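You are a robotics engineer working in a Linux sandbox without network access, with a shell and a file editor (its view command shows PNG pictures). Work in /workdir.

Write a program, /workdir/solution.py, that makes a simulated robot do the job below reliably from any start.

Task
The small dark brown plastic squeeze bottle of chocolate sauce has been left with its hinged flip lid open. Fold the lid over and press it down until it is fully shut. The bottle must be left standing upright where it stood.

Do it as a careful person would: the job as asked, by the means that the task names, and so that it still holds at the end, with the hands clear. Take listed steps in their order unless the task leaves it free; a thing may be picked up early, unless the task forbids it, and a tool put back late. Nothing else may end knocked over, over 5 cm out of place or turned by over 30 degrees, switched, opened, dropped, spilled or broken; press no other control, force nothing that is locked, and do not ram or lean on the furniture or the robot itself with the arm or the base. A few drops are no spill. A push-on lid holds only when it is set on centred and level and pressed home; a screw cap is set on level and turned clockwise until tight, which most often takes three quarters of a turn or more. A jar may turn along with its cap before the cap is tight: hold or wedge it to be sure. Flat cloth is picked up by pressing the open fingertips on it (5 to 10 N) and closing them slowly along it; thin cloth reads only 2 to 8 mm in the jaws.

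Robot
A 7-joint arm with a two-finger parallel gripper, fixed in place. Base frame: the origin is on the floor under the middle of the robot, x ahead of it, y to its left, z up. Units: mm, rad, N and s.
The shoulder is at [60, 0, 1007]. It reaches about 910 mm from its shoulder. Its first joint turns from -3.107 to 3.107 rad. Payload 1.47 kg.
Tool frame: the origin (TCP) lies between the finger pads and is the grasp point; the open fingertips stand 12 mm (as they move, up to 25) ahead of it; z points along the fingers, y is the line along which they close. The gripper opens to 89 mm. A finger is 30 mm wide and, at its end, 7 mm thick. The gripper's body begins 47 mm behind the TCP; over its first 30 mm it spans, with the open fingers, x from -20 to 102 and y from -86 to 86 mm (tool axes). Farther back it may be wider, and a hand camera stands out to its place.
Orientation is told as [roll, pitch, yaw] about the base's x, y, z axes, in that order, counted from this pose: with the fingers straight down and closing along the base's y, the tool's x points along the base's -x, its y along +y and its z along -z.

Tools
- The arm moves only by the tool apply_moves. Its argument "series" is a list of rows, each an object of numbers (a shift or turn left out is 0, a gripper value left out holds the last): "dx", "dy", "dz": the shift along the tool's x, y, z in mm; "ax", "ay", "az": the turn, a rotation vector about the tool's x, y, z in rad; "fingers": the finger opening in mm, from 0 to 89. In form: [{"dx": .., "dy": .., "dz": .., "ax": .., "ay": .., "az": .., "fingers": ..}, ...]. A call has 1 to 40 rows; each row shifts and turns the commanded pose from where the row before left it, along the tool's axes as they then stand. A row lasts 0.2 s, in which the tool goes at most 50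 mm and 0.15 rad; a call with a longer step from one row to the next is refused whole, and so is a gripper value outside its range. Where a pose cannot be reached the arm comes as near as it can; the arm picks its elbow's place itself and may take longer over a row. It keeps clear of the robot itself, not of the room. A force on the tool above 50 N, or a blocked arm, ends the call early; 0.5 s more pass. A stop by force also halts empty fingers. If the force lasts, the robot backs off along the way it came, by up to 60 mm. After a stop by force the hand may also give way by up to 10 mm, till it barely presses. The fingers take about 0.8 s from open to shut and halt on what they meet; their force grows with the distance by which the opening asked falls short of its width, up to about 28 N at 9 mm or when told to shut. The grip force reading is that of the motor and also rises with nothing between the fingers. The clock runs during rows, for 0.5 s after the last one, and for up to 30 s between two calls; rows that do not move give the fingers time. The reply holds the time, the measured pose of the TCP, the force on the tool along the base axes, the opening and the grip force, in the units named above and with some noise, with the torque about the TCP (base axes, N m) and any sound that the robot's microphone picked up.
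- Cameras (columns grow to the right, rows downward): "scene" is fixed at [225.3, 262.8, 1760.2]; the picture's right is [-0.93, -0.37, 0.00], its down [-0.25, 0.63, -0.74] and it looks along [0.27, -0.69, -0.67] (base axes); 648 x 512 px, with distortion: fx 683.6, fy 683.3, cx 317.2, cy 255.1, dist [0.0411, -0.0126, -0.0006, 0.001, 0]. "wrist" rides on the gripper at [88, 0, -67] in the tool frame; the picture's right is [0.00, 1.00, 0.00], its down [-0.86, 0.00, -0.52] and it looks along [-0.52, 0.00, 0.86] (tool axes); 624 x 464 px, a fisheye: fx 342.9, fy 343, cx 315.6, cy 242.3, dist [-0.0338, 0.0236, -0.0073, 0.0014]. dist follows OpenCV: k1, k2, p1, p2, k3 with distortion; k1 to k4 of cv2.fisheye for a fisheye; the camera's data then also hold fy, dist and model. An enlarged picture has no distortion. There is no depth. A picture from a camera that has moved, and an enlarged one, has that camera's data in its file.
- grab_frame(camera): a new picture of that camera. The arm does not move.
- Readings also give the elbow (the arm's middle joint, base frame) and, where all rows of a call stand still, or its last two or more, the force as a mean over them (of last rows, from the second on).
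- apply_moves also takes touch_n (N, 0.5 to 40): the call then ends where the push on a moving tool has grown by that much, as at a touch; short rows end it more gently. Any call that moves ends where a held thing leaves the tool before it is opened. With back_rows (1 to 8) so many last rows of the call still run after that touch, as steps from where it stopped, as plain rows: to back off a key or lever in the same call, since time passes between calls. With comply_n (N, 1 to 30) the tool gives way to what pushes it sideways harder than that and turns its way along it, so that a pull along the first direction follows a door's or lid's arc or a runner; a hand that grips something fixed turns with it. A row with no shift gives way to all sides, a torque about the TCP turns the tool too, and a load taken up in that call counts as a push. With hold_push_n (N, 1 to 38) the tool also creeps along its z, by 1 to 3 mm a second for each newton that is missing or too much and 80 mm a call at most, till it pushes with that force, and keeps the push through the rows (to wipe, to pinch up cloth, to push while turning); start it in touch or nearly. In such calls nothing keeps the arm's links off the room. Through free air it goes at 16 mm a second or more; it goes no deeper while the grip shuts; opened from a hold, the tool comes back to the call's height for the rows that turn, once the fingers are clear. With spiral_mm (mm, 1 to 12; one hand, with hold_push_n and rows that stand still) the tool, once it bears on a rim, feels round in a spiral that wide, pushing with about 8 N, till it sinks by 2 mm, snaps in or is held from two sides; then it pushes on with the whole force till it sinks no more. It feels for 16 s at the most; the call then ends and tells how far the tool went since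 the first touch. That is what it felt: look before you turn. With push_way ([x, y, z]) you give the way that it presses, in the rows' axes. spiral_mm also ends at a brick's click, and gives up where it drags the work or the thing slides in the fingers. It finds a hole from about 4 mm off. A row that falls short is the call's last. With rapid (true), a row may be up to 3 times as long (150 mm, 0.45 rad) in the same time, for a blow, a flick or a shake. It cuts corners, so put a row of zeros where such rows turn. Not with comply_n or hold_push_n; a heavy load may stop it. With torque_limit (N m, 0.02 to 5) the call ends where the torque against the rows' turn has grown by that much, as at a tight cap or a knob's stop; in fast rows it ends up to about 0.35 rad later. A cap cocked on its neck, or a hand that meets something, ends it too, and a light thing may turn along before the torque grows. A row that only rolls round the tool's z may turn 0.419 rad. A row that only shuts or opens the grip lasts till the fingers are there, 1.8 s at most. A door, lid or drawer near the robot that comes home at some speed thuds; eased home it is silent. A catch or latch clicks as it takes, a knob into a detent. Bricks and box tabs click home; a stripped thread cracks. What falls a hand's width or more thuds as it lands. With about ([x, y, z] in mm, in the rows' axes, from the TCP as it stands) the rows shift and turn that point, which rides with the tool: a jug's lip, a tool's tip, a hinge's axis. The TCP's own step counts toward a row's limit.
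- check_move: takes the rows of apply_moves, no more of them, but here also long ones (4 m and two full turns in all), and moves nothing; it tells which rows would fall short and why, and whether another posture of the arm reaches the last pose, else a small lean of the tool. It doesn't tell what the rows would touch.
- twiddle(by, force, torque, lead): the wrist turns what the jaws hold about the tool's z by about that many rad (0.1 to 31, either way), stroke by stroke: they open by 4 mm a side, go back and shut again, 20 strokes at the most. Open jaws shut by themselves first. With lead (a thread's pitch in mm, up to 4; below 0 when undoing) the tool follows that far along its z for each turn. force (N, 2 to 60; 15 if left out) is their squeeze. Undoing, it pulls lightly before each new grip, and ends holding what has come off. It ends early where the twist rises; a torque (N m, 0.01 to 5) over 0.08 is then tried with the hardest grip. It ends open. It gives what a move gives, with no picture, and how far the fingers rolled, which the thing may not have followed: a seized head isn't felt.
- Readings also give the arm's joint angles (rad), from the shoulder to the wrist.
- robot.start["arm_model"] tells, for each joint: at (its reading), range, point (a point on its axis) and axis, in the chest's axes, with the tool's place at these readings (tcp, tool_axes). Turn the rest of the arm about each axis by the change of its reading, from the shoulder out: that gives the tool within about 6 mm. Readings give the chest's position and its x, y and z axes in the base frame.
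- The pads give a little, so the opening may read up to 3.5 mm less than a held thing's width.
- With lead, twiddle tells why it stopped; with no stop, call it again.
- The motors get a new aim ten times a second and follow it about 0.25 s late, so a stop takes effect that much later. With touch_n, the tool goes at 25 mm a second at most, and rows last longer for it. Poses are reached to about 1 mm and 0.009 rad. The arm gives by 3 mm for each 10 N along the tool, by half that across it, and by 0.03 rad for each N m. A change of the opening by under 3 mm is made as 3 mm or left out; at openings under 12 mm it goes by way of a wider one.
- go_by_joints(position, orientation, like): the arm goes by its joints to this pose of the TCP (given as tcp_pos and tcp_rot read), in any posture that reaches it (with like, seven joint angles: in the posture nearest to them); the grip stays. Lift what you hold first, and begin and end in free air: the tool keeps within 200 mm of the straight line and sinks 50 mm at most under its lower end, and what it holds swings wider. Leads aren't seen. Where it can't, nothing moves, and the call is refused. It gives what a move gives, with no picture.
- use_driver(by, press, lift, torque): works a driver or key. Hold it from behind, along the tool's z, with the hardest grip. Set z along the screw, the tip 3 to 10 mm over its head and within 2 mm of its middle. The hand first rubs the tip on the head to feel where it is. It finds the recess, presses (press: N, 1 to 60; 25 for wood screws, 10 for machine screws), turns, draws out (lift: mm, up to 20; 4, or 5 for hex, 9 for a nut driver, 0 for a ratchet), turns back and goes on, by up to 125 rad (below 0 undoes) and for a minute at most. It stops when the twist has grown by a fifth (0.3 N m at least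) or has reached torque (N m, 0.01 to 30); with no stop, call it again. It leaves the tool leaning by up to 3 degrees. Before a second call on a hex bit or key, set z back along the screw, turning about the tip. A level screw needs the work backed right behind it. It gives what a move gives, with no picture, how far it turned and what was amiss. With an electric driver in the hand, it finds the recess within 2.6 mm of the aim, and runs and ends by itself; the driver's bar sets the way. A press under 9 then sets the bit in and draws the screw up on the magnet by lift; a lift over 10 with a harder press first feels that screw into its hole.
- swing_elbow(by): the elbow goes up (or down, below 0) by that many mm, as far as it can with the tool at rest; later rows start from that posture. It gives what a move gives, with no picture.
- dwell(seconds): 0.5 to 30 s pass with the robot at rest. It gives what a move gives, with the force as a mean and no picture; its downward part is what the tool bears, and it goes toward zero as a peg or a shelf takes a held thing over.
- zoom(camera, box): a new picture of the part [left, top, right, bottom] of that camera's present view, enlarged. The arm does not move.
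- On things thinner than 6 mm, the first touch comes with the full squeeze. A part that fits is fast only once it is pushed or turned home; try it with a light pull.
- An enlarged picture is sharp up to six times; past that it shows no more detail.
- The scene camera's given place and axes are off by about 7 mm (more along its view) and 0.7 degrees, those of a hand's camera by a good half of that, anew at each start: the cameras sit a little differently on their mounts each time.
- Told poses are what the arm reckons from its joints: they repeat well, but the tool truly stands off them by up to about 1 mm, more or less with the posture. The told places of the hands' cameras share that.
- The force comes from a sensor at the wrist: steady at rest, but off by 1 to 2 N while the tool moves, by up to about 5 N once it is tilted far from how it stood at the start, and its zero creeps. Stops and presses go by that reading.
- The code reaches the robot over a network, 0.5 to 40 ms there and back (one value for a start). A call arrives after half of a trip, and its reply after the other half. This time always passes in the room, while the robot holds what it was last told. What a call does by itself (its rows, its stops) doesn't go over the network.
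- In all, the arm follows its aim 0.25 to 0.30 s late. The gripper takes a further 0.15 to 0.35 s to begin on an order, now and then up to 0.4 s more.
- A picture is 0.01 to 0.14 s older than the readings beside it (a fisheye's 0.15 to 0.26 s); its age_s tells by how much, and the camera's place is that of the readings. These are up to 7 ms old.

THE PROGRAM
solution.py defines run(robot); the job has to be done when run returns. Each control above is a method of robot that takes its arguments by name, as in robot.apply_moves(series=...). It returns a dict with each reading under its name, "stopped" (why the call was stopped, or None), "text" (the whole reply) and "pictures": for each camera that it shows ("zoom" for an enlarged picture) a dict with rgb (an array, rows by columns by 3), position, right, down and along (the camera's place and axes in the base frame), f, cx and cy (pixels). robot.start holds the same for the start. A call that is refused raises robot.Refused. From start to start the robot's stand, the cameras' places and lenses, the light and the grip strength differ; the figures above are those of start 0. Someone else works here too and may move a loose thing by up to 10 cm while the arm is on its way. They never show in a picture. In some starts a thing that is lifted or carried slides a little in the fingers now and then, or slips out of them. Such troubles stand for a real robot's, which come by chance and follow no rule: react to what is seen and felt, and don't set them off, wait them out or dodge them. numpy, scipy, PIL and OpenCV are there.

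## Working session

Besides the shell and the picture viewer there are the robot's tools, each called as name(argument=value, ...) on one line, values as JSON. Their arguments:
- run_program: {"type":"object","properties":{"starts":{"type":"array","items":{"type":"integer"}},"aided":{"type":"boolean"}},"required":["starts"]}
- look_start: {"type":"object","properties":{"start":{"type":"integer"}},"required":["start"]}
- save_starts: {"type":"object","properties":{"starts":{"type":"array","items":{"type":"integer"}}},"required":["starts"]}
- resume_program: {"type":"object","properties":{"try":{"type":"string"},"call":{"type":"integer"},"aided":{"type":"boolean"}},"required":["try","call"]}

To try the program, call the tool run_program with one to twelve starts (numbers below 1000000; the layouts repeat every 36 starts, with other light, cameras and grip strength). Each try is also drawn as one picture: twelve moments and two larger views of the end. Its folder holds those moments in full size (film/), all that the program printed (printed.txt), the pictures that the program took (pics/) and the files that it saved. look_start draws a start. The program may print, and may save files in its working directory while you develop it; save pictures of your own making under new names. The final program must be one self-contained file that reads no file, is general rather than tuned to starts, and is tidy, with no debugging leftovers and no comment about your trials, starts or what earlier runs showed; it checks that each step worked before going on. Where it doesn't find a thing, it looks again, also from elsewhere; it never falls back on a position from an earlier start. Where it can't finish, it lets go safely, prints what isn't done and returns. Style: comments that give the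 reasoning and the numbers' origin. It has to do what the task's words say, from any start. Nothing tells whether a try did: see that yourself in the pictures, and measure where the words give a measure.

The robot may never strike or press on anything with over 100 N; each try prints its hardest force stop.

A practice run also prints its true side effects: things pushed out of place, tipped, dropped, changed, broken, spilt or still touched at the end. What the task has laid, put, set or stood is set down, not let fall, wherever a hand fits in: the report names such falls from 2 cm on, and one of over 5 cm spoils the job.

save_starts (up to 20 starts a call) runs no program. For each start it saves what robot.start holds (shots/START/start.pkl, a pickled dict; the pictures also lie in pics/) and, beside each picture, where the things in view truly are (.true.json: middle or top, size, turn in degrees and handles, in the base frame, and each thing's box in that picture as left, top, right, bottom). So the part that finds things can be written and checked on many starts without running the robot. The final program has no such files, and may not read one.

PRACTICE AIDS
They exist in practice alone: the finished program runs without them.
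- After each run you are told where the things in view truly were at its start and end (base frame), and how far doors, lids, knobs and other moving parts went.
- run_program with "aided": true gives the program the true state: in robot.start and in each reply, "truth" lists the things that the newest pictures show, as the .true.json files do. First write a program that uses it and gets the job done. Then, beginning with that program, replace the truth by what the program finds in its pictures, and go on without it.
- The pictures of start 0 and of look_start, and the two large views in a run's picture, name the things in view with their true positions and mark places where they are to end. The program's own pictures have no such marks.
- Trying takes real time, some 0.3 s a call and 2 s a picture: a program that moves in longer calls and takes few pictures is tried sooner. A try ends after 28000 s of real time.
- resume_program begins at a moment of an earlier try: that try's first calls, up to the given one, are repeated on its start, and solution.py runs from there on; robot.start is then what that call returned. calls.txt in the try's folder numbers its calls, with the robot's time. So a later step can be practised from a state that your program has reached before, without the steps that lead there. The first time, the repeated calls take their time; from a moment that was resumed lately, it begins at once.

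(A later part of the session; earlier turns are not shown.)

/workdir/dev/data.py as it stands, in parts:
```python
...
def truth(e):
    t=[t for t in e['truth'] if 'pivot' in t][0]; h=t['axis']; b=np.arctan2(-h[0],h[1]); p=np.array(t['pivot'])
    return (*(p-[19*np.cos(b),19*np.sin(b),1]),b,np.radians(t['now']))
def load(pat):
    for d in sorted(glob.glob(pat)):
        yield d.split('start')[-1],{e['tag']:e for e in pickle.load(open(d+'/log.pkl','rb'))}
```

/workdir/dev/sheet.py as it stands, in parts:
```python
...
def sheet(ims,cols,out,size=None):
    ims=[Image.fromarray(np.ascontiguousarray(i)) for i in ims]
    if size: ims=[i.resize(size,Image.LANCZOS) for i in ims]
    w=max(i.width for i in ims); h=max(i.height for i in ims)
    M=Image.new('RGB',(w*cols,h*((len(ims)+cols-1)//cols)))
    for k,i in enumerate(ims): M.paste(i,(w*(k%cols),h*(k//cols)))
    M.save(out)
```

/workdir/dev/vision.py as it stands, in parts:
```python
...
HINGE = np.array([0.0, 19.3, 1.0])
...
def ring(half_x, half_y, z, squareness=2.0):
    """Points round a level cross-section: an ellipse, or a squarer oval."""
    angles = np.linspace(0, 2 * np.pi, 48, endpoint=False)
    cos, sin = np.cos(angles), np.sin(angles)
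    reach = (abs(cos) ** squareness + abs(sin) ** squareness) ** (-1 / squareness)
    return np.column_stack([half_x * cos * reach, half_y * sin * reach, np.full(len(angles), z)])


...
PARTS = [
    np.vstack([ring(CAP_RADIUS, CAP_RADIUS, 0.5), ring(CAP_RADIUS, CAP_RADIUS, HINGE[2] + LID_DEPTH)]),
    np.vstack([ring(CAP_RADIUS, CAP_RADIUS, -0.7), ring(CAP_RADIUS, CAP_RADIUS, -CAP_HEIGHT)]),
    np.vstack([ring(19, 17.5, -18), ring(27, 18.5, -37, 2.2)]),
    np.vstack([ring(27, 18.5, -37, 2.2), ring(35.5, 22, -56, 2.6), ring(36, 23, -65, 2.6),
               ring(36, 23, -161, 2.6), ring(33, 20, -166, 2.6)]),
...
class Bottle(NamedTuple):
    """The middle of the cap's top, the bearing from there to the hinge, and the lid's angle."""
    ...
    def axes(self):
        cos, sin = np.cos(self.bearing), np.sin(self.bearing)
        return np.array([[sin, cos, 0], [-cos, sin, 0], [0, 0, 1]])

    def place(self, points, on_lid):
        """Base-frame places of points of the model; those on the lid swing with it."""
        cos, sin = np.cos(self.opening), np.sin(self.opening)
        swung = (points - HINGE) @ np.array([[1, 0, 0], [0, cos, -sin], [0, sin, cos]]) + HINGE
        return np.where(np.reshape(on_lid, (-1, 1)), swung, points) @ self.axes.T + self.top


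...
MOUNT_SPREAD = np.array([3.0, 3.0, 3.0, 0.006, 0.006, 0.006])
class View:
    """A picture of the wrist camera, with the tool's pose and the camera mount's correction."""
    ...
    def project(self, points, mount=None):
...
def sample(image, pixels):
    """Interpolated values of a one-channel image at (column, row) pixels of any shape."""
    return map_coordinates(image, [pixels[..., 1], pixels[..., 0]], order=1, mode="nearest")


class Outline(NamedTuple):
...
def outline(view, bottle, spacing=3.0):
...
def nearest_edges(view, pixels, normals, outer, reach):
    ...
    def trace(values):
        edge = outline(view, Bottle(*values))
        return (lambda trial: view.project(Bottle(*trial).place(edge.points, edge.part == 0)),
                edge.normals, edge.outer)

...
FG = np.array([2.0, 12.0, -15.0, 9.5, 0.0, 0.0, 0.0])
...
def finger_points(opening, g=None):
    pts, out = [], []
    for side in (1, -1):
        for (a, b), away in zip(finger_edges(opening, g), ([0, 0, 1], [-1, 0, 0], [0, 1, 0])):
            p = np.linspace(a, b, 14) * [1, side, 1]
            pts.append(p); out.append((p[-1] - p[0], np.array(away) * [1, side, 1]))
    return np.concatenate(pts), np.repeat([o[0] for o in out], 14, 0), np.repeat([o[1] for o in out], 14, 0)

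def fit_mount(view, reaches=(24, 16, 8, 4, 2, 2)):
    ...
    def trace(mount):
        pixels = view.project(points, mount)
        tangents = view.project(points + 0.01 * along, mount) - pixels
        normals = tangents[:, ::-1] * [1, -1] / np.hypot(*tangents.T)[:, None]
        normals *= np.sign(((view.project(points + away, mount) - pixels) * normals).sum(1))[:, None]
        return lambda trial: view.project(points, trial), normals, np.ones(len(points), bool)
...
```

```bash
cd /workdir; cat dev/base.py; echo ------; cat dev/collect1.py; echo -----; cat dev/data.py; echo ----; cat dev/t1.py; echo ----; cat dev/sheet.py
```

```text
import numpy as np, pickle, json
from scipy.spatial.transform import Rotation as Rot
DOWN = np.diag([-1.0, 1.0, -1.0])
def tool_axes(rpy): return Rot.from_euler('xyz', rpy).as_matrix() @ DOWN
class Arm:
    def __init__(s, robot): s.r = robot; s.last = robot.start
    @property
    def pos(s): return np.array(s.last['tcp_pos'], float)
    @property
    def axes(s): return tool_axes(s.last['tcp_rot'])
    def go(s, pts, axes=None, step=40., fingers=None, still=0, **kw):
        p, R = s.pos, s.axes
        if axes is None: axes = R
        rows = []
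        for q in np.atleast_2d(pts):
            turn = Rot.from_matrix(R.T @ axes).as_rotvec()
            n = max(1, int(np.ceil(max(np.linalg.norm(q - p) / step, np.linalg.norm(turn) / 0.13))))
            d = (q - p) / n
            for i in range(n):
                rows.append(dict(zip(('dx','dy','dz','ax','ay','az'), map(float, (*(R.T @ d), *(turn / n))))))
                R = R @ Rot.from_rotvec(turn / n).as_matrix()
            p = q
        if fingers is not None: rows[0]['fingers'] = fingers
        rows += [{'dx':0}] * still
        for i in range(0, len(rows), 40):
            s.last = s.r.apply_moves(series=rows[i:i+40], **kw)
            if s.last['stopped']: break
        return s.last
def show(tag, r):
    print(tag, r['time'], r['tcp_pos'], r['tcp_rot'], r['ft_force'], r['ft_torque'], r['grip_width'], r['stopped'], list(r.get('pictures', {})))
    for t in (r.get('truth') or []): print('    ', {k: v for k, v in t.items() if k not in ('box','moves','shut_open','size')})
def lean(az, t):
    z = np.array([np.sin(t)*np.cos(az), np.sin(t)*np.sin(az), -np.cos(t)])
    x = np.array([np.cos(t)*np.cos(az), np.cos(t)*np.sin(az), np.sin(t)])
    return np.column_stack([x, np.cross(z, x), z])
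def rpy(R): return Rot.from_matrix(R @ DOWN).as_euler('xyz').tolist()
def tr(robot):
    r = robot.grab_frame(camera='wrist')
    for t in r['truth']:
        if 'chocolate' in t['name']: print('      ', {k: v for k, v in t.items() if k in ('centre','now','tilt','yaw','pivot')}, end='')
    print()
def show(tag, r):
    print(tag, r['time'], r['tcp_pos'], r['tcp_rot'], r['ft_force'], r['ft_torque'], r['grip_width'], r['stopped'], {k:r[k] for k in r if k not in ('stopped','text','time','tcp_pos','tcp_rot','ft_force','ft_torque','grip_width','grip_force','joint angles','elbow','chest position','chest axes','pictures','truth')})
def tr(robot, cam='wrist'):
    r = robot.grab_frame(camera=cam); out={}
    for t in r['truth']:
        if 'lid' in t['name'] and 'choc' in t['name']: out['pivot']=t['pivot']; out['now']=t['now']
        elif 'choc' in t['name']: out['c']=t['centre']; out['tilt']=t['tilt']; out['yaw']=t['yaw']
    print('      ', out); return out
def show(tag, r):
    extra=[l for l in r['text'].split('\n') if not l.startswith(('time','tcp_','ft_','mean f','grip_','joint','elbow','chest'))]
    print(tag, r['time'], r['tcp_pos'], r.get('mean force', r['ft_force']), r['stopped'], extra, end='')
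CAM=np.array([88,0,-67.]); VIEW=np.array([-0.5168,0,0.8561])
def look_pose(p, R, d): return p - R @ (CAM + VIEW*d)
LOG=[]
def snap(robot, a, tag, box=None, cam='wrist'):
    r = robot.zoom(camera=cam, box=box) if box else robot.grab_frame(camera=cam)
    pic = r['pictures']['zoom' if box else cam]
    LOG.append(dict(tag=tag, pic=pic, pos=a.pos, axes=a.axes, width=a.last['grip_width'], truth=r.get('truth')))
    pickle.dump(LOG, open('log.pkl','wb'))
    out={}
    for t in r.get('truth') or []:
        if 'lid' in t['name'] and 'choc' in t['name']: out['pivot']=t['pivot']; out['now']=t['now']; out['axis']=t['axis']
        elif 'choc' in t['name']: out['c']=t['centre']; out['tilt']=t['tilt']; out['yaw']=t['yaw']
    return out
------
import numpy as np, pickle, json
from scipy.spatial.transform import Rotation as Rot
DOWN = np.diag([-1.0, 1.0, -1.0])
def tool_axes(rpy): return Rot.from_euler('xyz', rpy).as_matrix() @ DOWN
class Arm:
    def __init__(s, robot): s.r = robot; s.last = robot.start
    @property
    def pos(s): return np.array(s.last['tcp_pos'], float)
    @property
    def axes(s): return tool_axes(s.last['tcp_rot'])
    def go(s, pts, axes=None, step=40., fingers=None, still=0, **kw):
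        p, R = s.pos, s.axes
        if axes is None: axes = R
        rows = []
        for q in np.atleast_2d(pts):
            turn = Rot.from_matrix(R.T @ axes).as_rotvec()
            n = max(1, int(np.ceil(max(np.linalg.norm(q - p) / step, np.linalg.norm(turn) / 0.13))))
            d = (q - p) / n
            for i in range(n):
                rows.append(dict(zip(('dx','dy','dz','ax','ay','az'), map(float, (*(R.T @ d), *(turn / n))))))
                R = R @ Rot.from_rotvec(turn / n).as_matrix()
            p = q
        if fingers is not None: rows[0]['fingers'] = fingers
        rows += [{'dx':0}] * still
        for i in range(0, len(rows), 40):
            s.last = s.r.apply_moves(series=rows[i:i+40], **kw)
            assert 'out of reach' not in s.last['text'], s.last['text']
            if s.last['stopped']: break
        return s.last
def show(tag, r):
    print(tag, r['time'], r['tcp_pos'], r['tcp_rot'], r['ft_force'], r['ft_torque'], r['grip_width'], r['stopped'], list(r.get('pictures', {})))
    for t in (r.get('truth') or []): print('    ', {k: v for k, v in t.items() if k not in ('box','moves','shut_open','size')})
def lean(az, t):
    z = np.array([np.sin(t)*np.cos(az), np.sin(t)*np.sin(az), -np.cos(t)])
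    x = np.array([np.cos(t)*np.cos(az), np.cos(t)*np.sin(az), np.sin(t)])
    return np.column_stack([x, np.cross(z, x), z])
def rpy(R): return Rot.from_matrix(R @ DOWN).as_euler('xyz').tolist()
def tr(robot):
    r = robot.grab_frame(camera='wrist')
    for t in r['truth']:
        if 'chocolate' in t['name']: print('      ', {k: v for k, v in t.items() if k in ('centre','now','tilt','yaw','pivot')}, end='')
    print()
def show(tag, r):
    print(tag, r['time'], r['tcp_pos'], r['tcp_rot'], r['ft_force'], r['ft_torque'], r['grip_width'], r['stopped'], {k:r[k] for k in r if k not in ('stopped','text','time','tcp_pos','tcp_rot','ft_force','ft_torque','grip_width','grip_force','joint angles','elbow','chest position','chest axes','pictures','truth')})
def tr(robot, cam='wrist'):
    r = robot.grab_frame(camera=cam); out={}
    for t in r['truth']:
        if 'lid' in t['name'] and 'choc' in t['name']: out['pivot']=t['pivot']; out['now']=t['now']
        elif 'choc' in t['name']: out['c']=t['centre']; out['tilt']=t['tilt']; out['yaw']=t['yaw']
    print('      ', out); return out
def show(tag, r):
    extra=[l for l in r['text'].split('\n') if not l.startswith(('time','tcp_','ft_','mean f','grip_','joint','elbow','chest'))]
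    print(tag, r['time'], r['tcp_pos'], r.get('mean force', r['ft_force']), r['stopped'], extra, end='')
CAM=np.array([88,0,-67.]); VIEW=np.array([-0.5168,0,0.8561])
def look_pose(p, R, d): return p - R @ (CAM + VIEW*d)
LOG=[]
def snap(robot, a, tag, box=None, cam='wrist'):
    r = robot.zoom(camera=cam, box=box) if box else robot.grab_frame(camera=cam)
    pic = r['pictures']['zoom' if box else cam]
    LOG.append(dict(tag=tag, pic=pic, pos=a.pos, axes=a.axes, width=a.last['grip_width'], truth=r.get('truth')))
    pickle.dump(LOG, open('log.pkl','wb'))
    out={}
    for t in r.get('truth') or []:
        if 'lid' in t['name'] and 'choc' in t['name']: out['pivot']=t['pivot']; out['now']=t['now']; out['axis']=t['axis']
        elif 'choc' in t['name']: out['c']=t['centre']; out['tilt']=t['tilt']; out['yaw']=t['yaw']
    return out
def run(robot):
    a = Arm(robot); seen=[]; notes=[]
    def see(tag, zoom=None):
        t=snap(robot,a,tag)
        if zoom: snap(robot,a,tag+'z',box=zoom)
        if 'pivot' not in t: return seen[-1]
        key=(t['pivot'],t['axis'])
        if not seen or key!=(seen[-1]['pivot'],seen[-1]['axis']): notes.append((tag,a.last['time'],key))
        seen.append(t); return t
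    def frame(t):
        h=np.array(t['axis']); az=np.arctan2(-h[1],-h[0]); return np.array(t['pivot']), lean(az,np.radians(30)), np.array([-np.sin(az),np.cos(az),0])
    Z=np.array([0,0,1.])
    notes.append([t['pivot'] for t in robot.start['truth'] if 'pivot' in t])
    r = robot.go_by_joints(position=[510,0,1300], orientation=rpy(lean(0,np.radians(50))), like=[0,-0.4,0,1.8,0,0.8,0]); a.last = r; notes.append(r['joint angles'])
    a.go(a.pos, still=1)
    t=see('survey')
    for attempt in range(3):
        pv,R,o=frame(t); c=pv-19*o-Z
        a.go(look_pose(c+10*o,R,200), R, still=2); t=see('top',[215,142,415,342])
        if np.linalg.norm(np.array(t['pivot'])-pv)>3: continue
        P = R @ [-15,-44.35,12]
        a.go([pv + 42*o+55*Z - P], R); a.go(pv + 42*o+3*Z - P, R, step=12, still=2); t=see('behind')
        if np.linalg.norm(np.array(t['pivot'])-pv)<3: break
        a.go(a.pos+70*Z)
    path = [(30,10),(22,17),(15,23),(8,27)] + [(-27*np.cos(q)+9*np.sin(q), 27*np.sin(q)+9*np.cos(q)) for q in np.radians([75,60,45,30,15])]
    a.go([pv + s*o+h*Z - P for s,h in path], R, step=3, still=1)
    a.go([a.pos+40*Z, look_pose(c,R,200)], R, fingers=None, still=2); t=see('folded',[215,142,415,342]); notes.append(t['now'])
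    pv,R,o=frame(t); c=pv-19*o-Z
    P = R @ [-15,0,23]
    a.go(a.pos, R, fingers=0, still=4)
    a.go(pv -27*o+35*Z - P, R, step=15, still=2); t=see('above')
    r = a.go(a.pos -40*Z, R, step=2.5, touch_n=4); z0=a.pos[2]
    for z in range(20):
        r = a.go(a.pos + [0, 0, -3], R, step=1.5, still=2)
        if r['ft_force'][2] > 44 or 'click' in r['text'] or r['stopped']: break
    notes.append(('click' in r['text'], r['ft_force'], round(z0-a.pos[2],1)))
    a.go(a.pos+30*Z, R, step=8)
    a.go(look_pose(c,R,200), R, still=2); t=see('shut',[215,142,415,342])
    R=lean(np.arctan2(-o[0],o[1]),np.radians(70)); a.go(look_pose(c,R,200), R, still=2); t=see('side',[215,142,415,342])
    print(notes)
-----
import sys; sys.path.insert(0,'dev')
from sheet import *
np.set_printoptions(precision=2,suppress=True,linewidth=170)
def truth(e):
    t=[t for t in e['truth'] if 'pivot' in t][0]; h=t['axis']; b=np.arctan2(-h[0],h[1]); p=np.array(t['pivot'])
    return (*(p-[19*np.cos(b),19*np.sin(b),1]),b,np.radians(t['now']))
def load(pat):
    for d in sorted(glob.glob(pat)):
        yield d.split('start')[-1],{e['tag']:e for e in pickle.load(open(d+'/log.pkl','rb'))}
----
from data import *
from vision import *
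E={}
for s,L in load('runs/010_*'):
    row=''
    for tag in ('survey','top','behind'):
        e=L[tag]; v=View(e['pic'],e['pos'],e['axes'],e['width'],np.zeros(6)); m,q=fit_mount(v)
        v=View(e['pic'],e['pos'],e['axes'],e['width'],m); T=Bottle(*truth(e))
        b,qq=refine(v,T,[20,20,20,.3,.3],(12,8,6,4,3,2,2)); d=(np.array(b)-T)*[1,1,1,57.3,57.3]; E.setdefault(tag,[]).append(d)
        row+=f' | {q:.2f} {qq:.2f} {np.round(d,1)}'
    print(s,np.round(m*[1,1,1,57,57,57],1),row)
for k in E: print(k,np.mean(E[k],0),np.std(E[k],0))
----
import sys,pickle,glob,numpy as np
from PIL import Image
def sheet(ims,cols,out,size=None):
    ims=[Image.fromarray(np.ascontiguousarray(i)) for i in ims]
    if size: ims=[i.resize(size,Image.LANCZOS) for i in ims]
    w=max(i.width for i in ims); h=max(i.height for i in ims)
    M=Image.new('RGB',(w*cols,h*((len(ims)+cols-1)//cols)))
    for k,i in enumerate(ims): M.paste(i,(w*(k%cols),h*(k//cols)))
    M.save(out)
```

```bash
cd /workdir; cat > dev/v1.py <<'EOF'
from data import *
D=list(load('runs/010_*'))
ims=[]
for s,L in D[:2]:
    for tag in ('survey','top','behind','folded','above','side'):
        ims.append(L[tag]['pic']['rgb'])
sheet(ims,3,'/tmp/a.png',(520,387))
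EOF
python dev/v1.py
```

```text
(no output)
```

View /tmp/a.png

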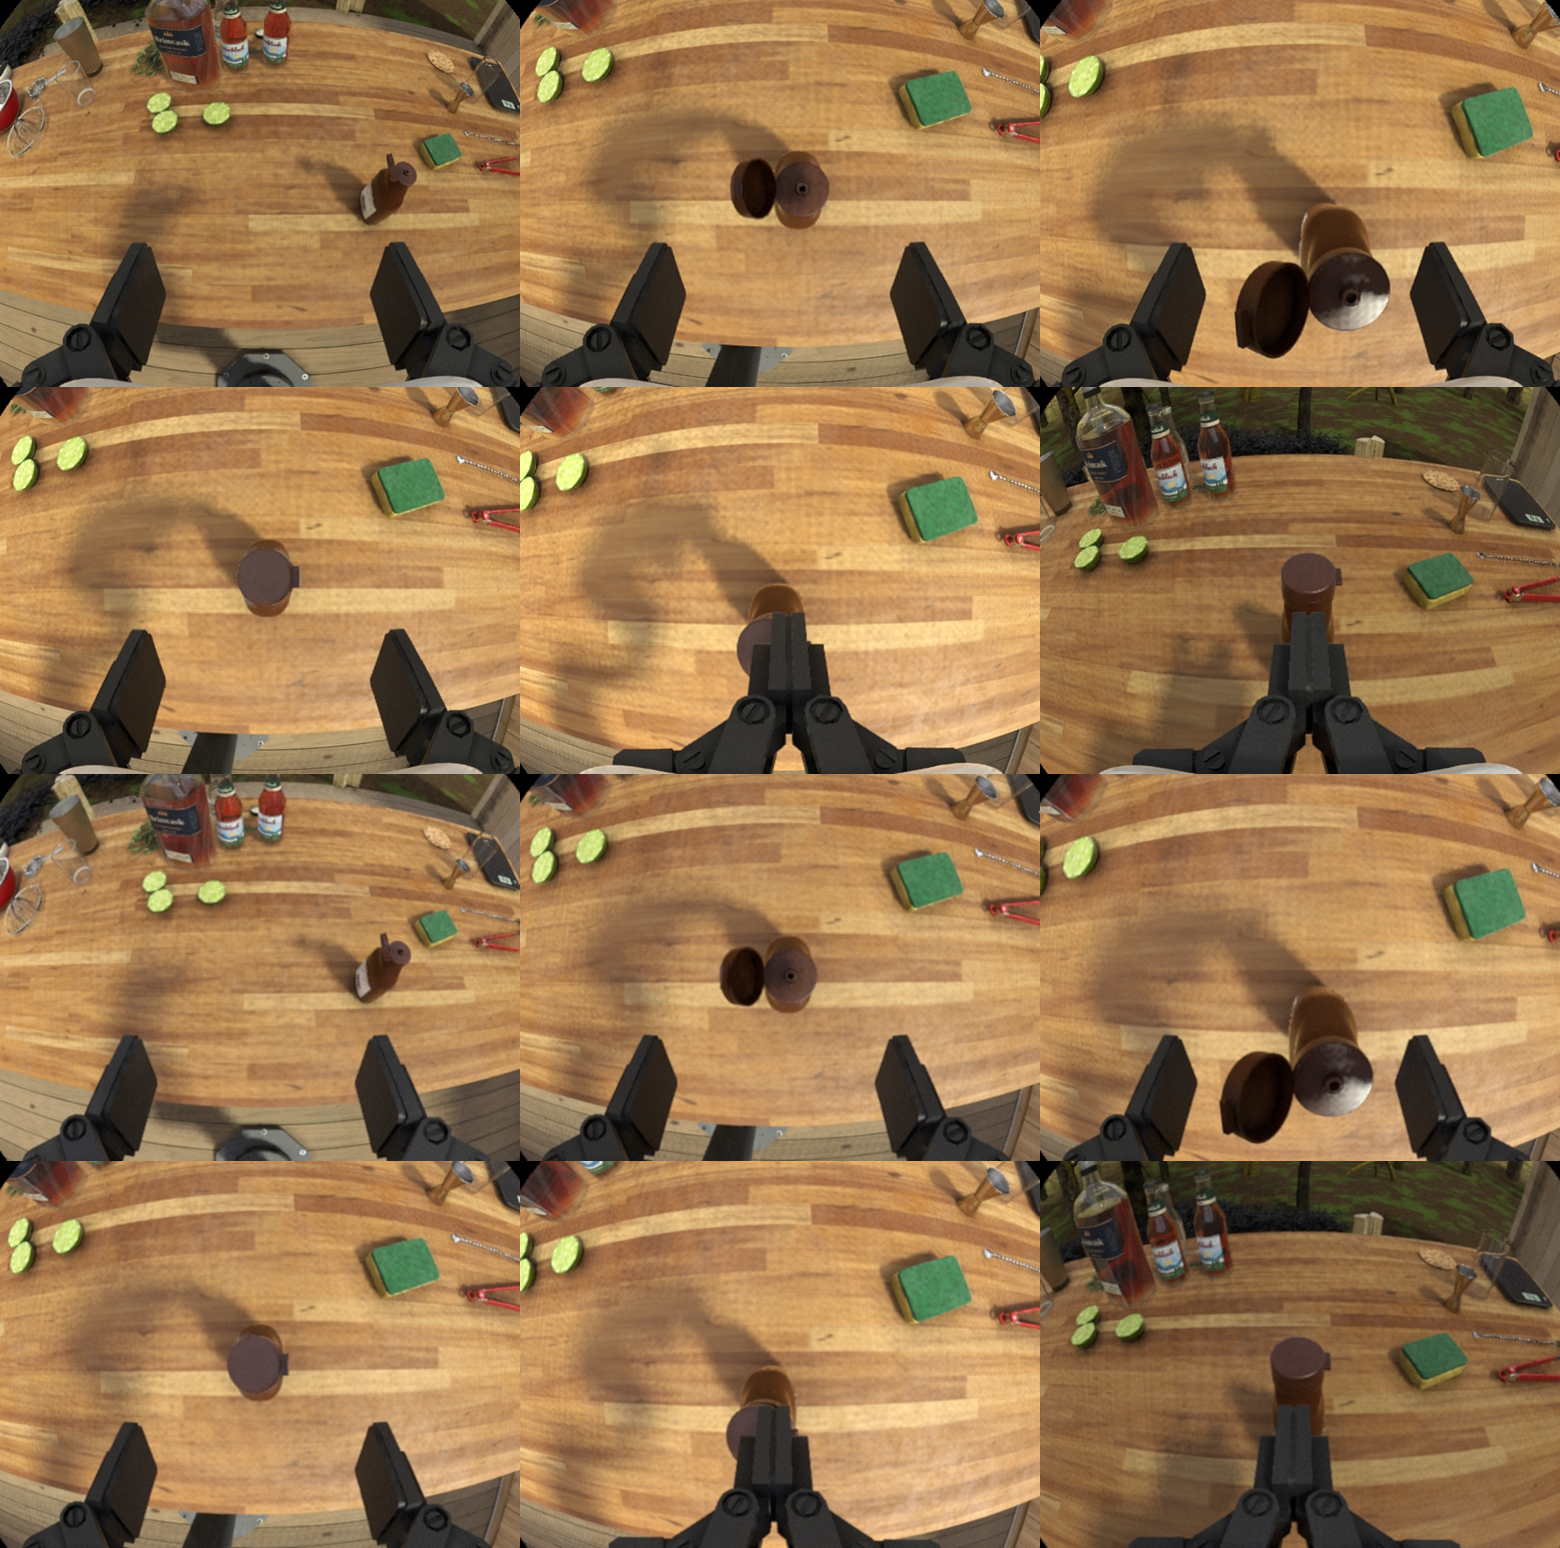

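```bash
cd /workdir; cat > dev/v2.py <<'EOF'
from data import *
from vision import *
D=list(load('runs/010_*'))
ims=[]
def draw(rgb,pts,box,k=6,col=(0,255,0)):
    l,t,r,b=box
    im=cv2.resize((255*(rgb[t:b,l:r]/255.)**0.6).astype(np.uint8),None,fx=k,fy=k,interpolation=cv2.INTER_CUBIC)
    for p in pts: cv2.circle(im,(int((p[0]-l+.5)*k),int((p[1]-t+.5)*k)),1,col,-1)
    return im
for s,L in D[:2]:
    e=L['top']; v=View(e['pic'],e['pos'],e['axes'],e['width'],np.zeros(6)); m,q=fit_mount(v)
    px=fit_mount.trace(m)[0](m)
    ims.append(draw(e['pic']['rgb'],px,(85,280,215,440),5))
    ims.append(draw(e['pic']['rgb'],px,(415,280,545,440),5))
sheet(ims,2,'/tmp/a.png')
EOF
python dev/v2.py
```

```text
(no output)
```

View /tmp/a.png

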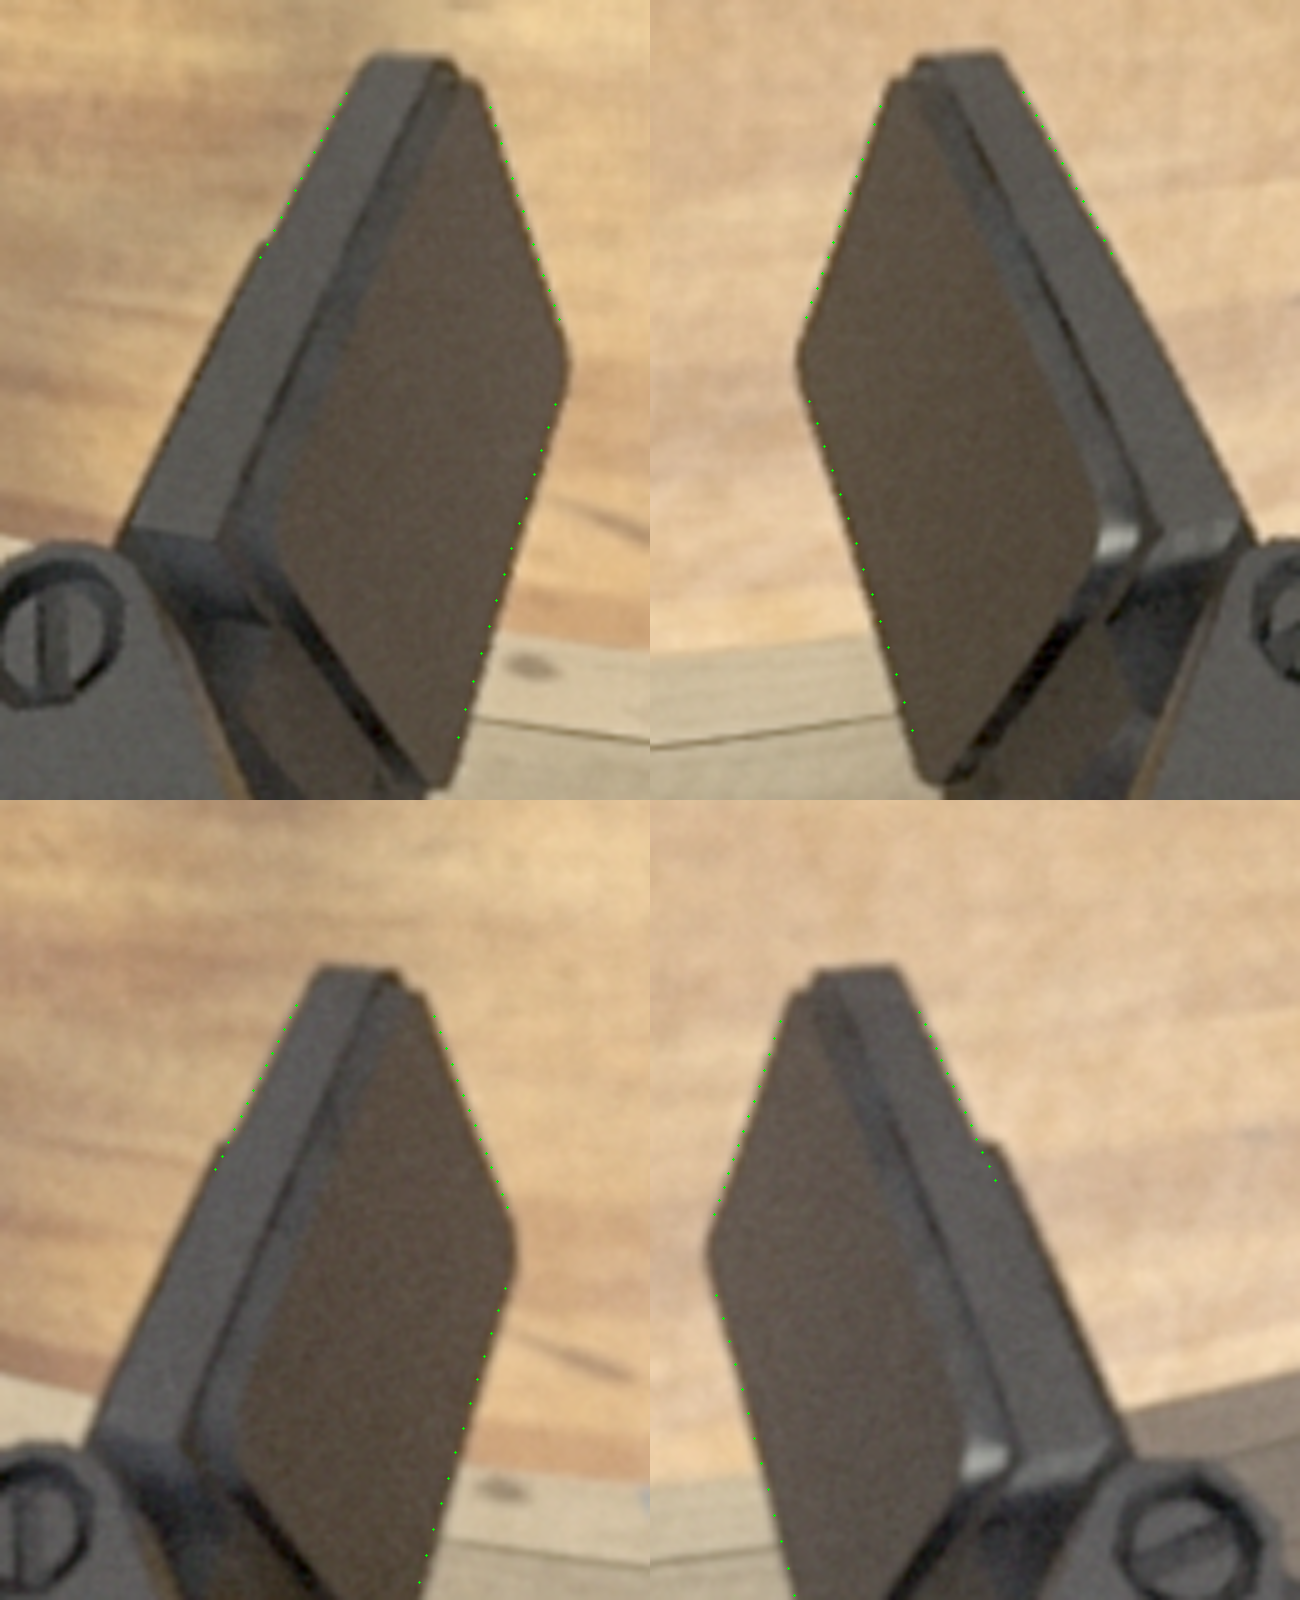

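```bash
cd /workdir; cat > dev/cal.py <<'EOF'
from data import *
import vision
from vision import *
from scipy.optimize import least_squares
D=list(load('runs/010_*'))
names='capR lidR lidz0 lidz1 hy hz capz0 capz1 lidtopR n0x n0y n1x n1y b1x b1y b2x b2y | gap tipz backx outy tiptilt backtilt outtilt'.replace('| ','').split()
G0=np.array([19,19,0.5,9.8,19.3,1,-0.7,-13,19, 19,17.5,27,18.5,35.5,22,36,23,  2,12,-15,9.5,0,0,0.])
GS=np.array([1,1,1,1,1,1,1,1,1, 1,1,1,1,1,1,1,1, 1,1,1,1,.01,.01,.01])
def parts(g):
    capR,lidR,lz0,lz1,hy,hz,cz0,cz1,ltR,n0x,n0y,n1x,n1y,b1x,b1y,b2x,b2y=g[:17]
    return [np.vstack([ring(lidR,lidR,lz0),ring(ltR,ltR,lz1)]),np.vstack([ring(capR,capR,cz0),ring(capR,capR,cz1)]),
      np.vstack([ring(n0x,n0y,-18),ring(n1x,n1y,-37,2.2)]),
      np.vstack([ring(n1x,n1y,-37,2.2),ring(b1x,b1y,-56,2.6),ring(b2x,b2y,-65,2.6),ring(b2x,b2y,-161,2.6),ring(b2x-3,b2y-3,-166,2.6)])], np.array([0,hy,hz])
def setg(g):
    vision.PARTS[:],h=parts(g); vision.HINGE[:]=h; vision.FG[:]=g[17:]
def fe(opening,g=None):
    g=vision.FG if g is None else g
    gap=opening/2+g[0]
    return [([-11,gap,g[1]],[10,gap,g[1]+g[4]]),([g[2]+g[5],gap,-22],[g[2],gap,7]),([15,opening/2+g[3],9],[15,opening/2+g[3]+g[6],-3])]
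vision.finger_edges=fe
def outline_idx(view,bottle,spacing=3.0):
    # same as outline, but gives index weights
    hulls,found=[],[]
    for part,points in enumerate(vision.PARTS):
        pixels=view.project(bottle.place(points,part==0))
        c=cv2.convexHull(pixels.astype(np.float32),returnPoints=False)[:,0]; c=np.append(c,c[0])
        sides=np.diff(pixels[c],axis=0); l=np.hypot(*sides.T)+1e-9; n=sides[:,::-1]*[1,-1]/l[:,None]
        ends=np.append(0,np.cumsum(l)); al=np.arange(0,ends[-1],max(spacing,ends[-1]/200)); s=np.searchsorted(ends,al,'right')-1; sh=((al-ends[s])/l[s])
        hulls.append((n,(n*pixels[c[:-1]]).sum(1))); off=sum(len(p) for p in vision.PARTS[:part])
        found.append((c[s]+off,c[s+1]+off,sh,np.full(len(s),part),pixels[c[s]]+sides[s]*sh[:,None],n[s]))
    a,b,sh,part,px,n=map(np.concatenate,zip(*found))
    bey=px+2*n; cov=np.array([(bey@nn.T<o).all(1) for nn,o in hulls]); outer=~cov.any(0)
    keep=outer|((part==0)|((part==1)&~cov[0])); keep&=sample(view.clear,px)>0
    return [x[keep] for x in (a,b,sh,part,px,n,outer)]
TAGS=('survey','top','behind','folded')
g=G0.copy(); setg(g)
M=[];V=[]
for s,L in D:
    e=L['top']; v=View(e['pic'],e['pos'],e['axes'],e['width'],np.zeros(6)); m,q=fit_mount(v); M.append(m)
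    V.append([(View(L[t]['pic'],L[t]['pos'],L[t]['axes'],L[t]['width'],m),Bottle(*truth(L[t]))) for t in TAGS])
M=np.array(M); n=len(D)
for reach in (4,3,2,2,1.5):
    obs=[]
    for k in range(n):
        for j,(v,T) in enumerate(V[k]):
            v.mount=M[k]
            a,b,sh,part,px,nn,outer=outline_idx(v,T); off,tr=nearest_edges(v,px,nn,outer,reach)
            o=dict(k=k,v=v,T=T,a=a,b=b,sh=sh[:,None],part=part,q=px+nn*off[:,None],n=nn,w=tr)
            if j==1:
                fit_mount(v,()) if False else None
                pts,al,aw=(x@v.axes.T for x in finger_points(v.opening)); pts=pts+v.tcp
                p=v.project(pts); t=v.project(pts+.01*al)-p; fn=t[:,::-1]*[1,-1]/np.hypot(*t.T)[:,None]; fn*=np.sign(((v.project(pts+aw)-p)*fn).sum(1))[:,None]
                off,tr=nearest_edges(v,p,fn,np.ones(len(p),bool),reach); o.update(fq=p+fn*off[:,None],fn=fn,fw=tr)
            obs.append(o)
    def res(x,split=False):
        g=x[:len(G0)]; Ms=x[len(G0):].reshape(-1,6); setg(g); P=np.vstack(vision.PARTS); out=[]; fo=[]
        for o in obs:
            v=o['v']; p=v.project(o['T'].place(P[o['a']]*(1-o['sh'])+P[o['b']]*o['sh'],o['part']==0),Ms[o['k']])
            out.append(((p-o['q'])*o['n']).sum(1)*o['w'])
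            if 'fq' in o:
                p=v.project(finger_points(v.opening)[0]@v.axes.T+v.tcp,Ms[o['k']]); fo.append(((p-o['fq'])*o['fn']).sum(1)*o['fw']*1.5)
        if split: return out,fo
        return np.concatenate(out+fo+[(g-G0)/GS*.5,(Ms/MOUNT_SPREAD).ravel()*.5])
    r=least_squares(res,np.r_[g,M.ravel()],loss='cauchy',f_scale=0.6,x_scale=np.r_[GS,np.tile(MOUNT_SPREAD,n)],max_nfev=6)
    g=r.x[:len(G0)]; M=r.x[len(G0):].reshape(-1,6); o1,o2=res(r.x,True)
    print(reach,np.median(abs(np.concatenate(o1))),np.median(abs(np.concatenate(o2))))
print(dict(zip(names,np.round(g,2).tolist()))); print(M*[1,1,1,57,57,57]); print(M.mean(0)*[1,1,1,57,57,57],M.std(0)*[1,1,1,57,57,57])
np.savez('dev/cal.npz',g=g,M=M)
ims=[]
def draw(rgb,pts,box,k=6,col=(0,255,0)):
    l,t,r,b=box
    im=cv2.resize((255*(rgb[t:b,l:r]/255.)**0.6).astype(np.uint8),None,fx=k,fy=k,interpolation=cv2.INTER_CUBIC)
    for p in pts: cv2.circle(im,(int((p[0]-l+.5)*k),int((p[1]-t+.5)*k)),1,col,-1)
    return im
for v,T in V[0]:
    v.mount=M[0]; px=outline(v,T).pixels; lo=np.maximum(px.min(0).astype(int)-10,0); hi=px.max(0).astype(int)+10
    ims.append(draw(v.picture['rgb'],px,(*lo,*hi),int(750/max(hi-lo))))
sheet(ims,2,'/tmp/a.png')
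EOF
time python dev/cal.py
```

```text
4 0.7135968625222187 0.5804841831939851
3 0.39276808460302803 0.3416005570782635
2 0.31371042703398033 0.37495862266731833
2 0.3117298666061745 0.3466054125240949
1.5 0.28110590312414874 0.33331191568901686
{'capR': 18.83, 'lidR': 18.66, 'lidz0': -0.75, 'lidz1': 7.44, 'hy': 19.38, 'hz': 1.59, 'capz0': -0.02, 'capz1': -13.18, 'lidtopR': 18.29, 'n0x': 19.2, 'n0y': 17.87, 'n1x': 25.91, 'n1y': 18.75, 'b1x': 34.32, 'b1y': 21.93, 'b2x': 35.61, 'b2y': 20.47, 'gap': 1.14, 'tipz': 12.47, 'backx': -17.01, 'outy': 7.59, 'tiptilt': 0.0, 'backtilt': -0.0, 'outtilt': 0.0}
[[-7.05 -1.97  0.16  0.25 -0.25  0.27]
 [ 0.55  2.62  2.5  -0.43  0.08 -0.15]
 [ 1.15 -0.97  2.4  -0.48  0.33 -0.23]
 [ 5.15 -1.7  -3.39 -0.74  0.43 -0.23]
 [ 0.21  3.17 -1.2  -0.22  0.07 -0.08]
 [ 3.13 -3.3   3.08 -0.04 -0.02  0.06]
 [-5.36 -1.66  1.35 -0.08 -0.45  0.19]
 [ 0.75 -3.51 -2.92  0.09  0.47  0.01]
 [-2.99 -4.49  3.36 -0.06 -0.67 -0.2 ]
 [-1.35 -3.53 -0.11 -0.23 -0.32 -0.19]
 [-1.24 -0.87  1.35 -0.02 -0.05 -0.52]
 [ 2.52 -0.8  -2.48 -0.26  0.27 -0.27]]
[-0.38 -1.42  0.34 -0.18 -0.01 -0.11] [3.34 2.25 2.29 0.26 0.34 0.21]
real	0m21.167s
user	0m25.204s
sys	0m0.430s
```

View /tmp/a.png

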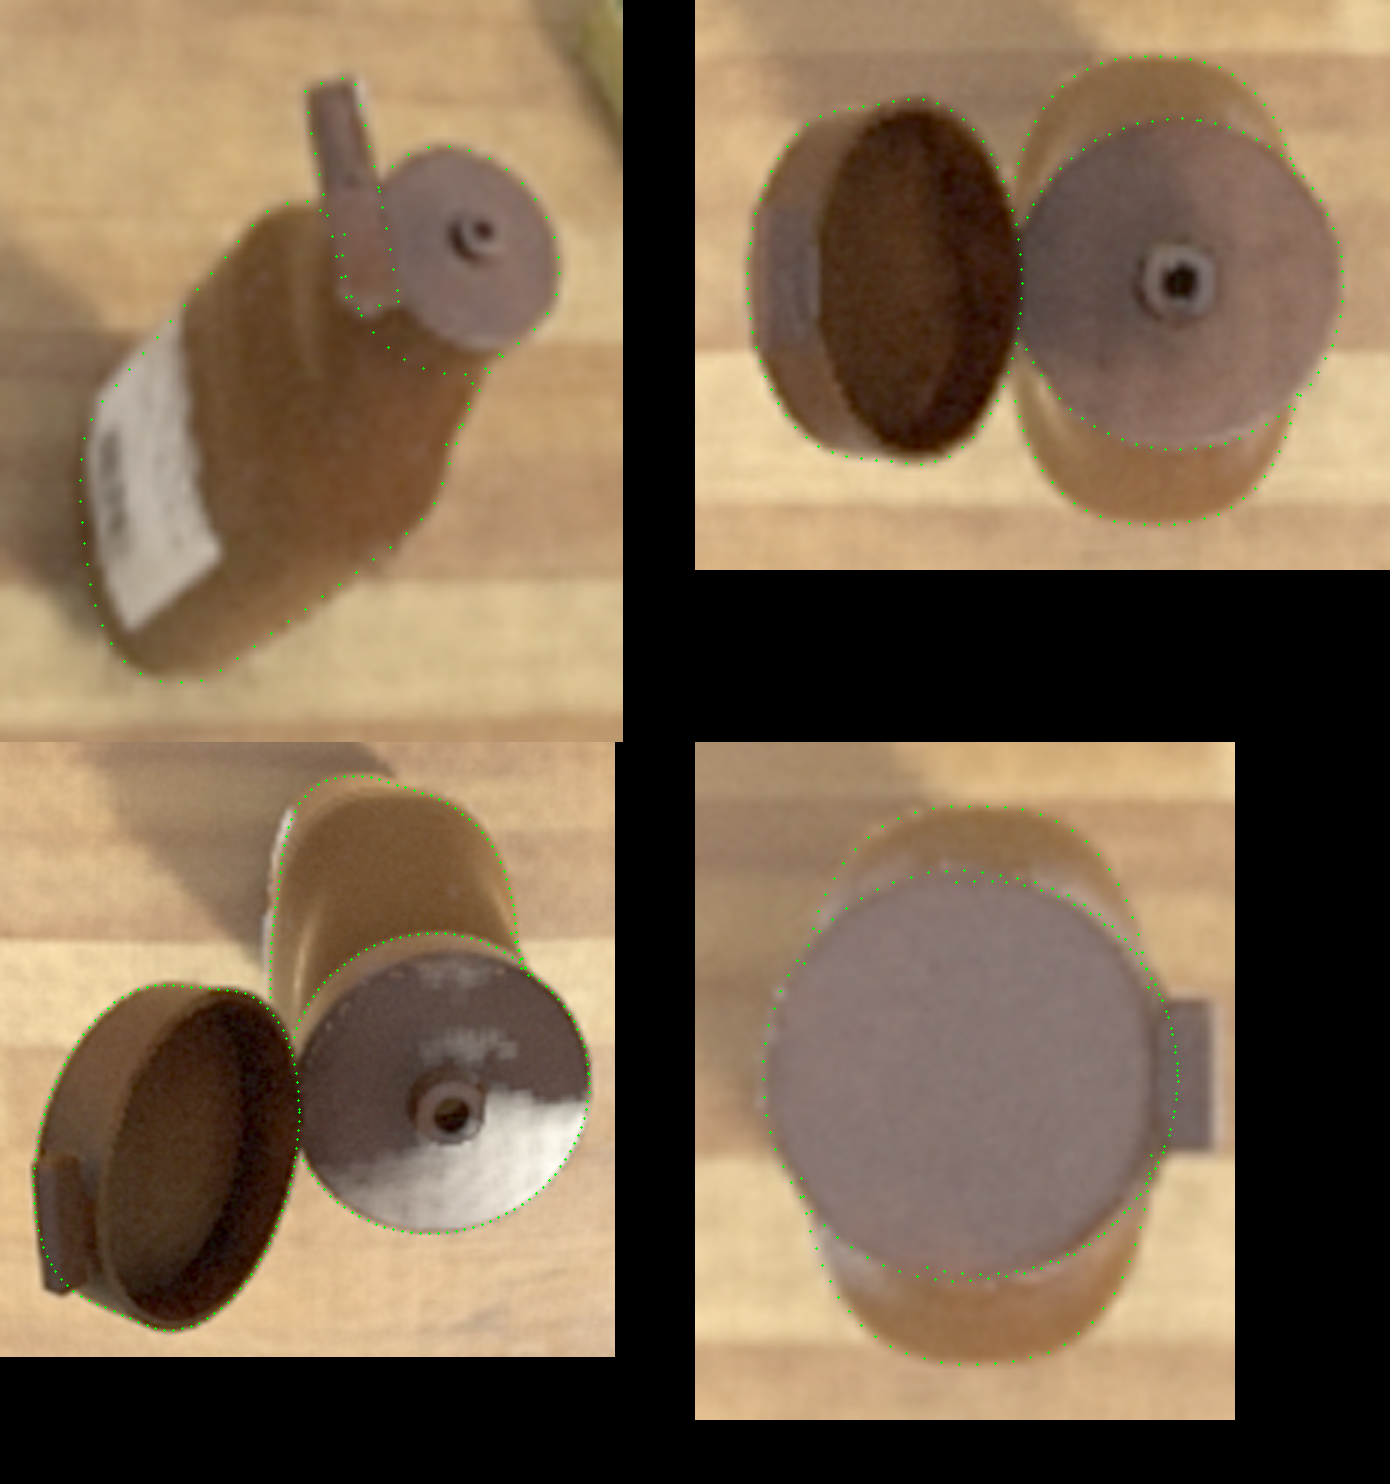

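```bash
cd /workdir; cat > dev/cal2.py <<'EOF'
from data import *
import vision
from vision import *
from scipy.optimize import least_squares
D=list(load('runs/010_*'))
names='capR lidR lidz0 lidz1 hy hz capz0 capz1 lidtopR n0x n0y n1x n1y b1x b1y b2x b2y tabx taby tabz0 tabz1 gap tipz backx outy tiptilt backtilt outtilt'.split()
G0=np.array([19,19,0.5,9,19.3,1,0,-13,19, 19,17.5,26,18.5,34.5,22,35.6,21, 7.2,-23,3,6,  0,11,-15,7.5,0,0,0.])
GS=np.array([1,1,1,1,.3,.2,1,1,1, 1,1,1,1,1,1,1,1, 1,1,2,2, .001,1,1,1,.001,.001,.001])
def parts(g):
    capR,lidR,lz0,lz1,hy,hz,cz0,cz1,ltR,n0x,n0y,n1x,n1y,b1x,b1y,b2x,b2y,tx,ty,tz0,tz1=g[:21]
    return [np.vstack([ring(lidR,lidR,lz0),ring(ltR,ltR,lz1)]),np.vstack([ring(capR,capR,cz0),ring(capR,capR,cz1)]),
      np.vstack([ring(n0x,n0y,-18),ring(n1x,n1y,-37,2.2)]),
      np.vstack([ring(n1x,n1y,-37,2.2),ring(b1x,b1y,-56,2.6),ring(b2x,b2y,-65,2.6),ring(b2x,b2y,-161,2.6),ring(b2x-3,b2y-3,-166,2.6)]),
      np.array(list(itertools.product((-tx,tx),(-17,ty),(tz0,tz1))))], np.array([0,hy,hz])
def setg(g):
    vision.PARTS[:],h=parts(g); vision.HINGE[:]=h; vision.FG[:]=g[21:]
def fe(opening,g=None):
    g=vision.FG if g is None else g
    gap=opening/2+g[0]
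    return [([-11,gap,g[1]],[10,gap,g[1]+g[4]]),([g[2]+g[5],gap,-22],[g[2],gap,7]),([15,opening/2+g[3],9],[15,opening/2+g[3]+g[6],-3])]
vision.finger_edges=fe
def outline_idx(view,bottle,spacing=3.0):
    hulls,found=[],[]
    for part,points in enumerate(vision.PARTS):
        pixels=view.project(bottle.place(points,part in(0,4)))
        c=cv2.convexHull(pixels.astype(np.float32),returnPoints=False)[:,0]; c=np.append(c,c[0])
        sides=np.diff(pixels[c],axis=0); l=np.hypot(*sides.T)+1e-9; n=sides[:,::-1]*[1,-1]/l[:,None]
        ends=np.append(0,np.cumsum(l)); al=np.arange(0,ends[-1],max(spacing,ends[-1]/200)); s=np.searchsorted(ends,al,'right')-1; sh=((al-ends[s])/l[s])
        hulls.append((n,(n*pixels[c[:-1]]).sum(1))); off=sum(len(p) for p in vision.PARTS[:part])
        found.append((c[s]+off,c[s+1]+off,sh,np.full(len(s),part),pixels[c[s]]+sides[s]*sh[:,None],n[s]))
    a,b,sh,part,px,n=map(np.concatenate,zip(*found))
    bey=px+2*n; cov=np.array([(bey@nn.T<o).all(1) for nn,o in hulls]); outer=~cov.any(0)
    keep=outer|(((part==0)|((part==1)&~cov[0]))&~cov[4]); keep&=sample(view.clear,px)>0
    return [x[keep] for x in (a,b,sh,part,px,n,outer)]
TAGS=('survey','top','behind','folded','side','sidez','topz','foldedz')
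g=G0.copy(); setg(g)
M=np.load('dev/cal.npz')['M'];V=[]
for (s,L),m in zip(D,M):
    V.append([(View(L[t]['pic'],L[t]['pos'],L[t]['axes'],L[t]['width'],m),Bottle(*truth(L[t]))) for t in TAGS])
n=len(D)
for reach in (3,2,2,1.5):
    obs=[]
    for k in range(n):
        for j,(v,T) in enumerate(V[k]):
            v.mount=M[k]; z=TAGS[j].endswith('z')
            a,b,sh,part,px,nn,outer=outline_idx(v,T,9 if z else 3); off,tr=nearest_edges(v,px,nn,outer,reach*(2.5 if z else 1))
            o=dict(k=k,v=v,T=T,a=a,b=b,sh=sh[:,None],part=part,q=px+nn*off[:,None],n=nn,w=tr*(.4 if z else 1))
            if j==1:
                pts,al,aw=(x@v.axes.T for x in finger_points(v.opening)); pts=pts+v.tcp
                p=v.project(pts); t=v.project(pts+.01*al)-p; fn=t[:,::-1]*[1,-1]/np.hypot(*t.T)[:,None]; fn*=np.sign(((v.project(pts+aw)-p)*fn).sum(1))[:,None]
                off,tr=nearest_edges(v,p,fn,np.ones(len(p),bool),reach); o.update(fq=p+fn*off[:,None],fn=fn,fw=tr)
            obs.append(o)
    def res(x,split=False):
        g=x[:len(G0)]; Ms=x[len(G0):].reshape(-1,6); setg(g); P=np.vstack(vision.PARTS); out=[]; fo=[]
        for o in obs:
            v=o['v']; p=v.project(o['T'].place(P[o['a']]*(1-o['sh'])+P[o['b']]*o['sh'],o['part']%4==0),Ms[o['k']])
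            out.append(((p-o['q'])*o['n']).sum(1)*o['w'])
            if 'fq' in o:
                p=v.project(finger_points(v.opening)[0]@v.axes.T+v.tcp,Ms[o['k']]); fo.append(((p-o['fq'])*o['fn']).sum(1)*o['fw']*1.5)
        if split: return out,fo
        return np.concatenate(out+fo+[(g-G0)/GS*.5,(Ms/MOUNT_SPREAD).ravel()*.5])
    r=least_squares(res,np.r_[g,M.ravel()],loss='cauchy',f_scale=0.6,x_scale=np.r_[GS,np.tile(MOUNT_SPREAD,n)],max_nfev=6)
    g=r.x[:len(G0)]; M=r.x[len(G0):].reshape(-1,6); o1,o2=res(r.x,True)
    print(reach,np.median(abs(np.concatenate(o1))),np.median(abs(np.concatenate(o2))))
print(dict(zip(names,np.round(g,2).tolist())));  print(M.mean(0)*[1,1,1,57,57,57],M.std(0)*[1,1,1,57,57,57])
np.savez('dev/cal2.npz',g=g,M=M)
ims=[]
def draw(rgb,pts,box,k=6,col=(0,255,0)):
    l,t,r,b=box
    im=cv2.resize((255*(rgb[t:b,l:r]/255.)**0.6).astype(np.uint8),None,fx=k,fy=k,interpolation=cv2.INTER_CUBIC)
    for p in pts: cv2.circle(im,(int((p[0]-l+.5)*k),int((p[1]-t+.5)*k)),1,col,-1)
    return im
for v,T in V[0][2:3]+V[0][5:]:
    v.mount=M[0]; px=outline_idx(v,T)[4]; lo=np.maximum(px.min(0).astype(int)-10,0); hi=px.max(0).astype(int)+10
    ims.append(draw(v.picture['rgb'],px,(*lo,*hi),max(1,int(800/max(hi-lo)))))
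sheet(ims,2,'/tmp/a.png')
EOF
time python dev/cal2.py
```

```text
3 0.3889343930283202 0.3153566702594899
2 0.37212350918189263 0.3484353506902905
2 0.36564560743307495 0.48703599124985
1.5 0.32532549626305307 0.5085910722217352
{'capR': 18.92, 'lidR': 18.93, 'lidz0': -0.22, 'lidz1': 8.14, 'hy': 19.28, 'hz': 1.81, 'capz0': 0.03, 'capz1': -13.54, 'lidtopR': 18.33, 'n0x': 19.65, 'n0y': 18.07, 'n1x': 25.96, 'n1y': 18.73, 'b1x': 34.58, 'b1y': 22.0, 'b2x': 35.55, 'b2y': 20.88, 'tabx': 6.86, 'taby': -22.38, 'tabz0': 2.06, 'tabz1': 4.2, 'gap': 0.0, 'tipz': 9.81, 'backx': -13.55, 'outy': 8.16, 'tiptilt': 0.0, 'backtilt': -0.0, 'outtilt': 0.0}
[ 0.55 -1.32 -0.15 -0.08 -0.09 -0.1 ] [3.39 2.21 2.31 0.25 0.34 0.22]
real	0m37.964s
user	0m41.028s
sys	0m1.282s
```

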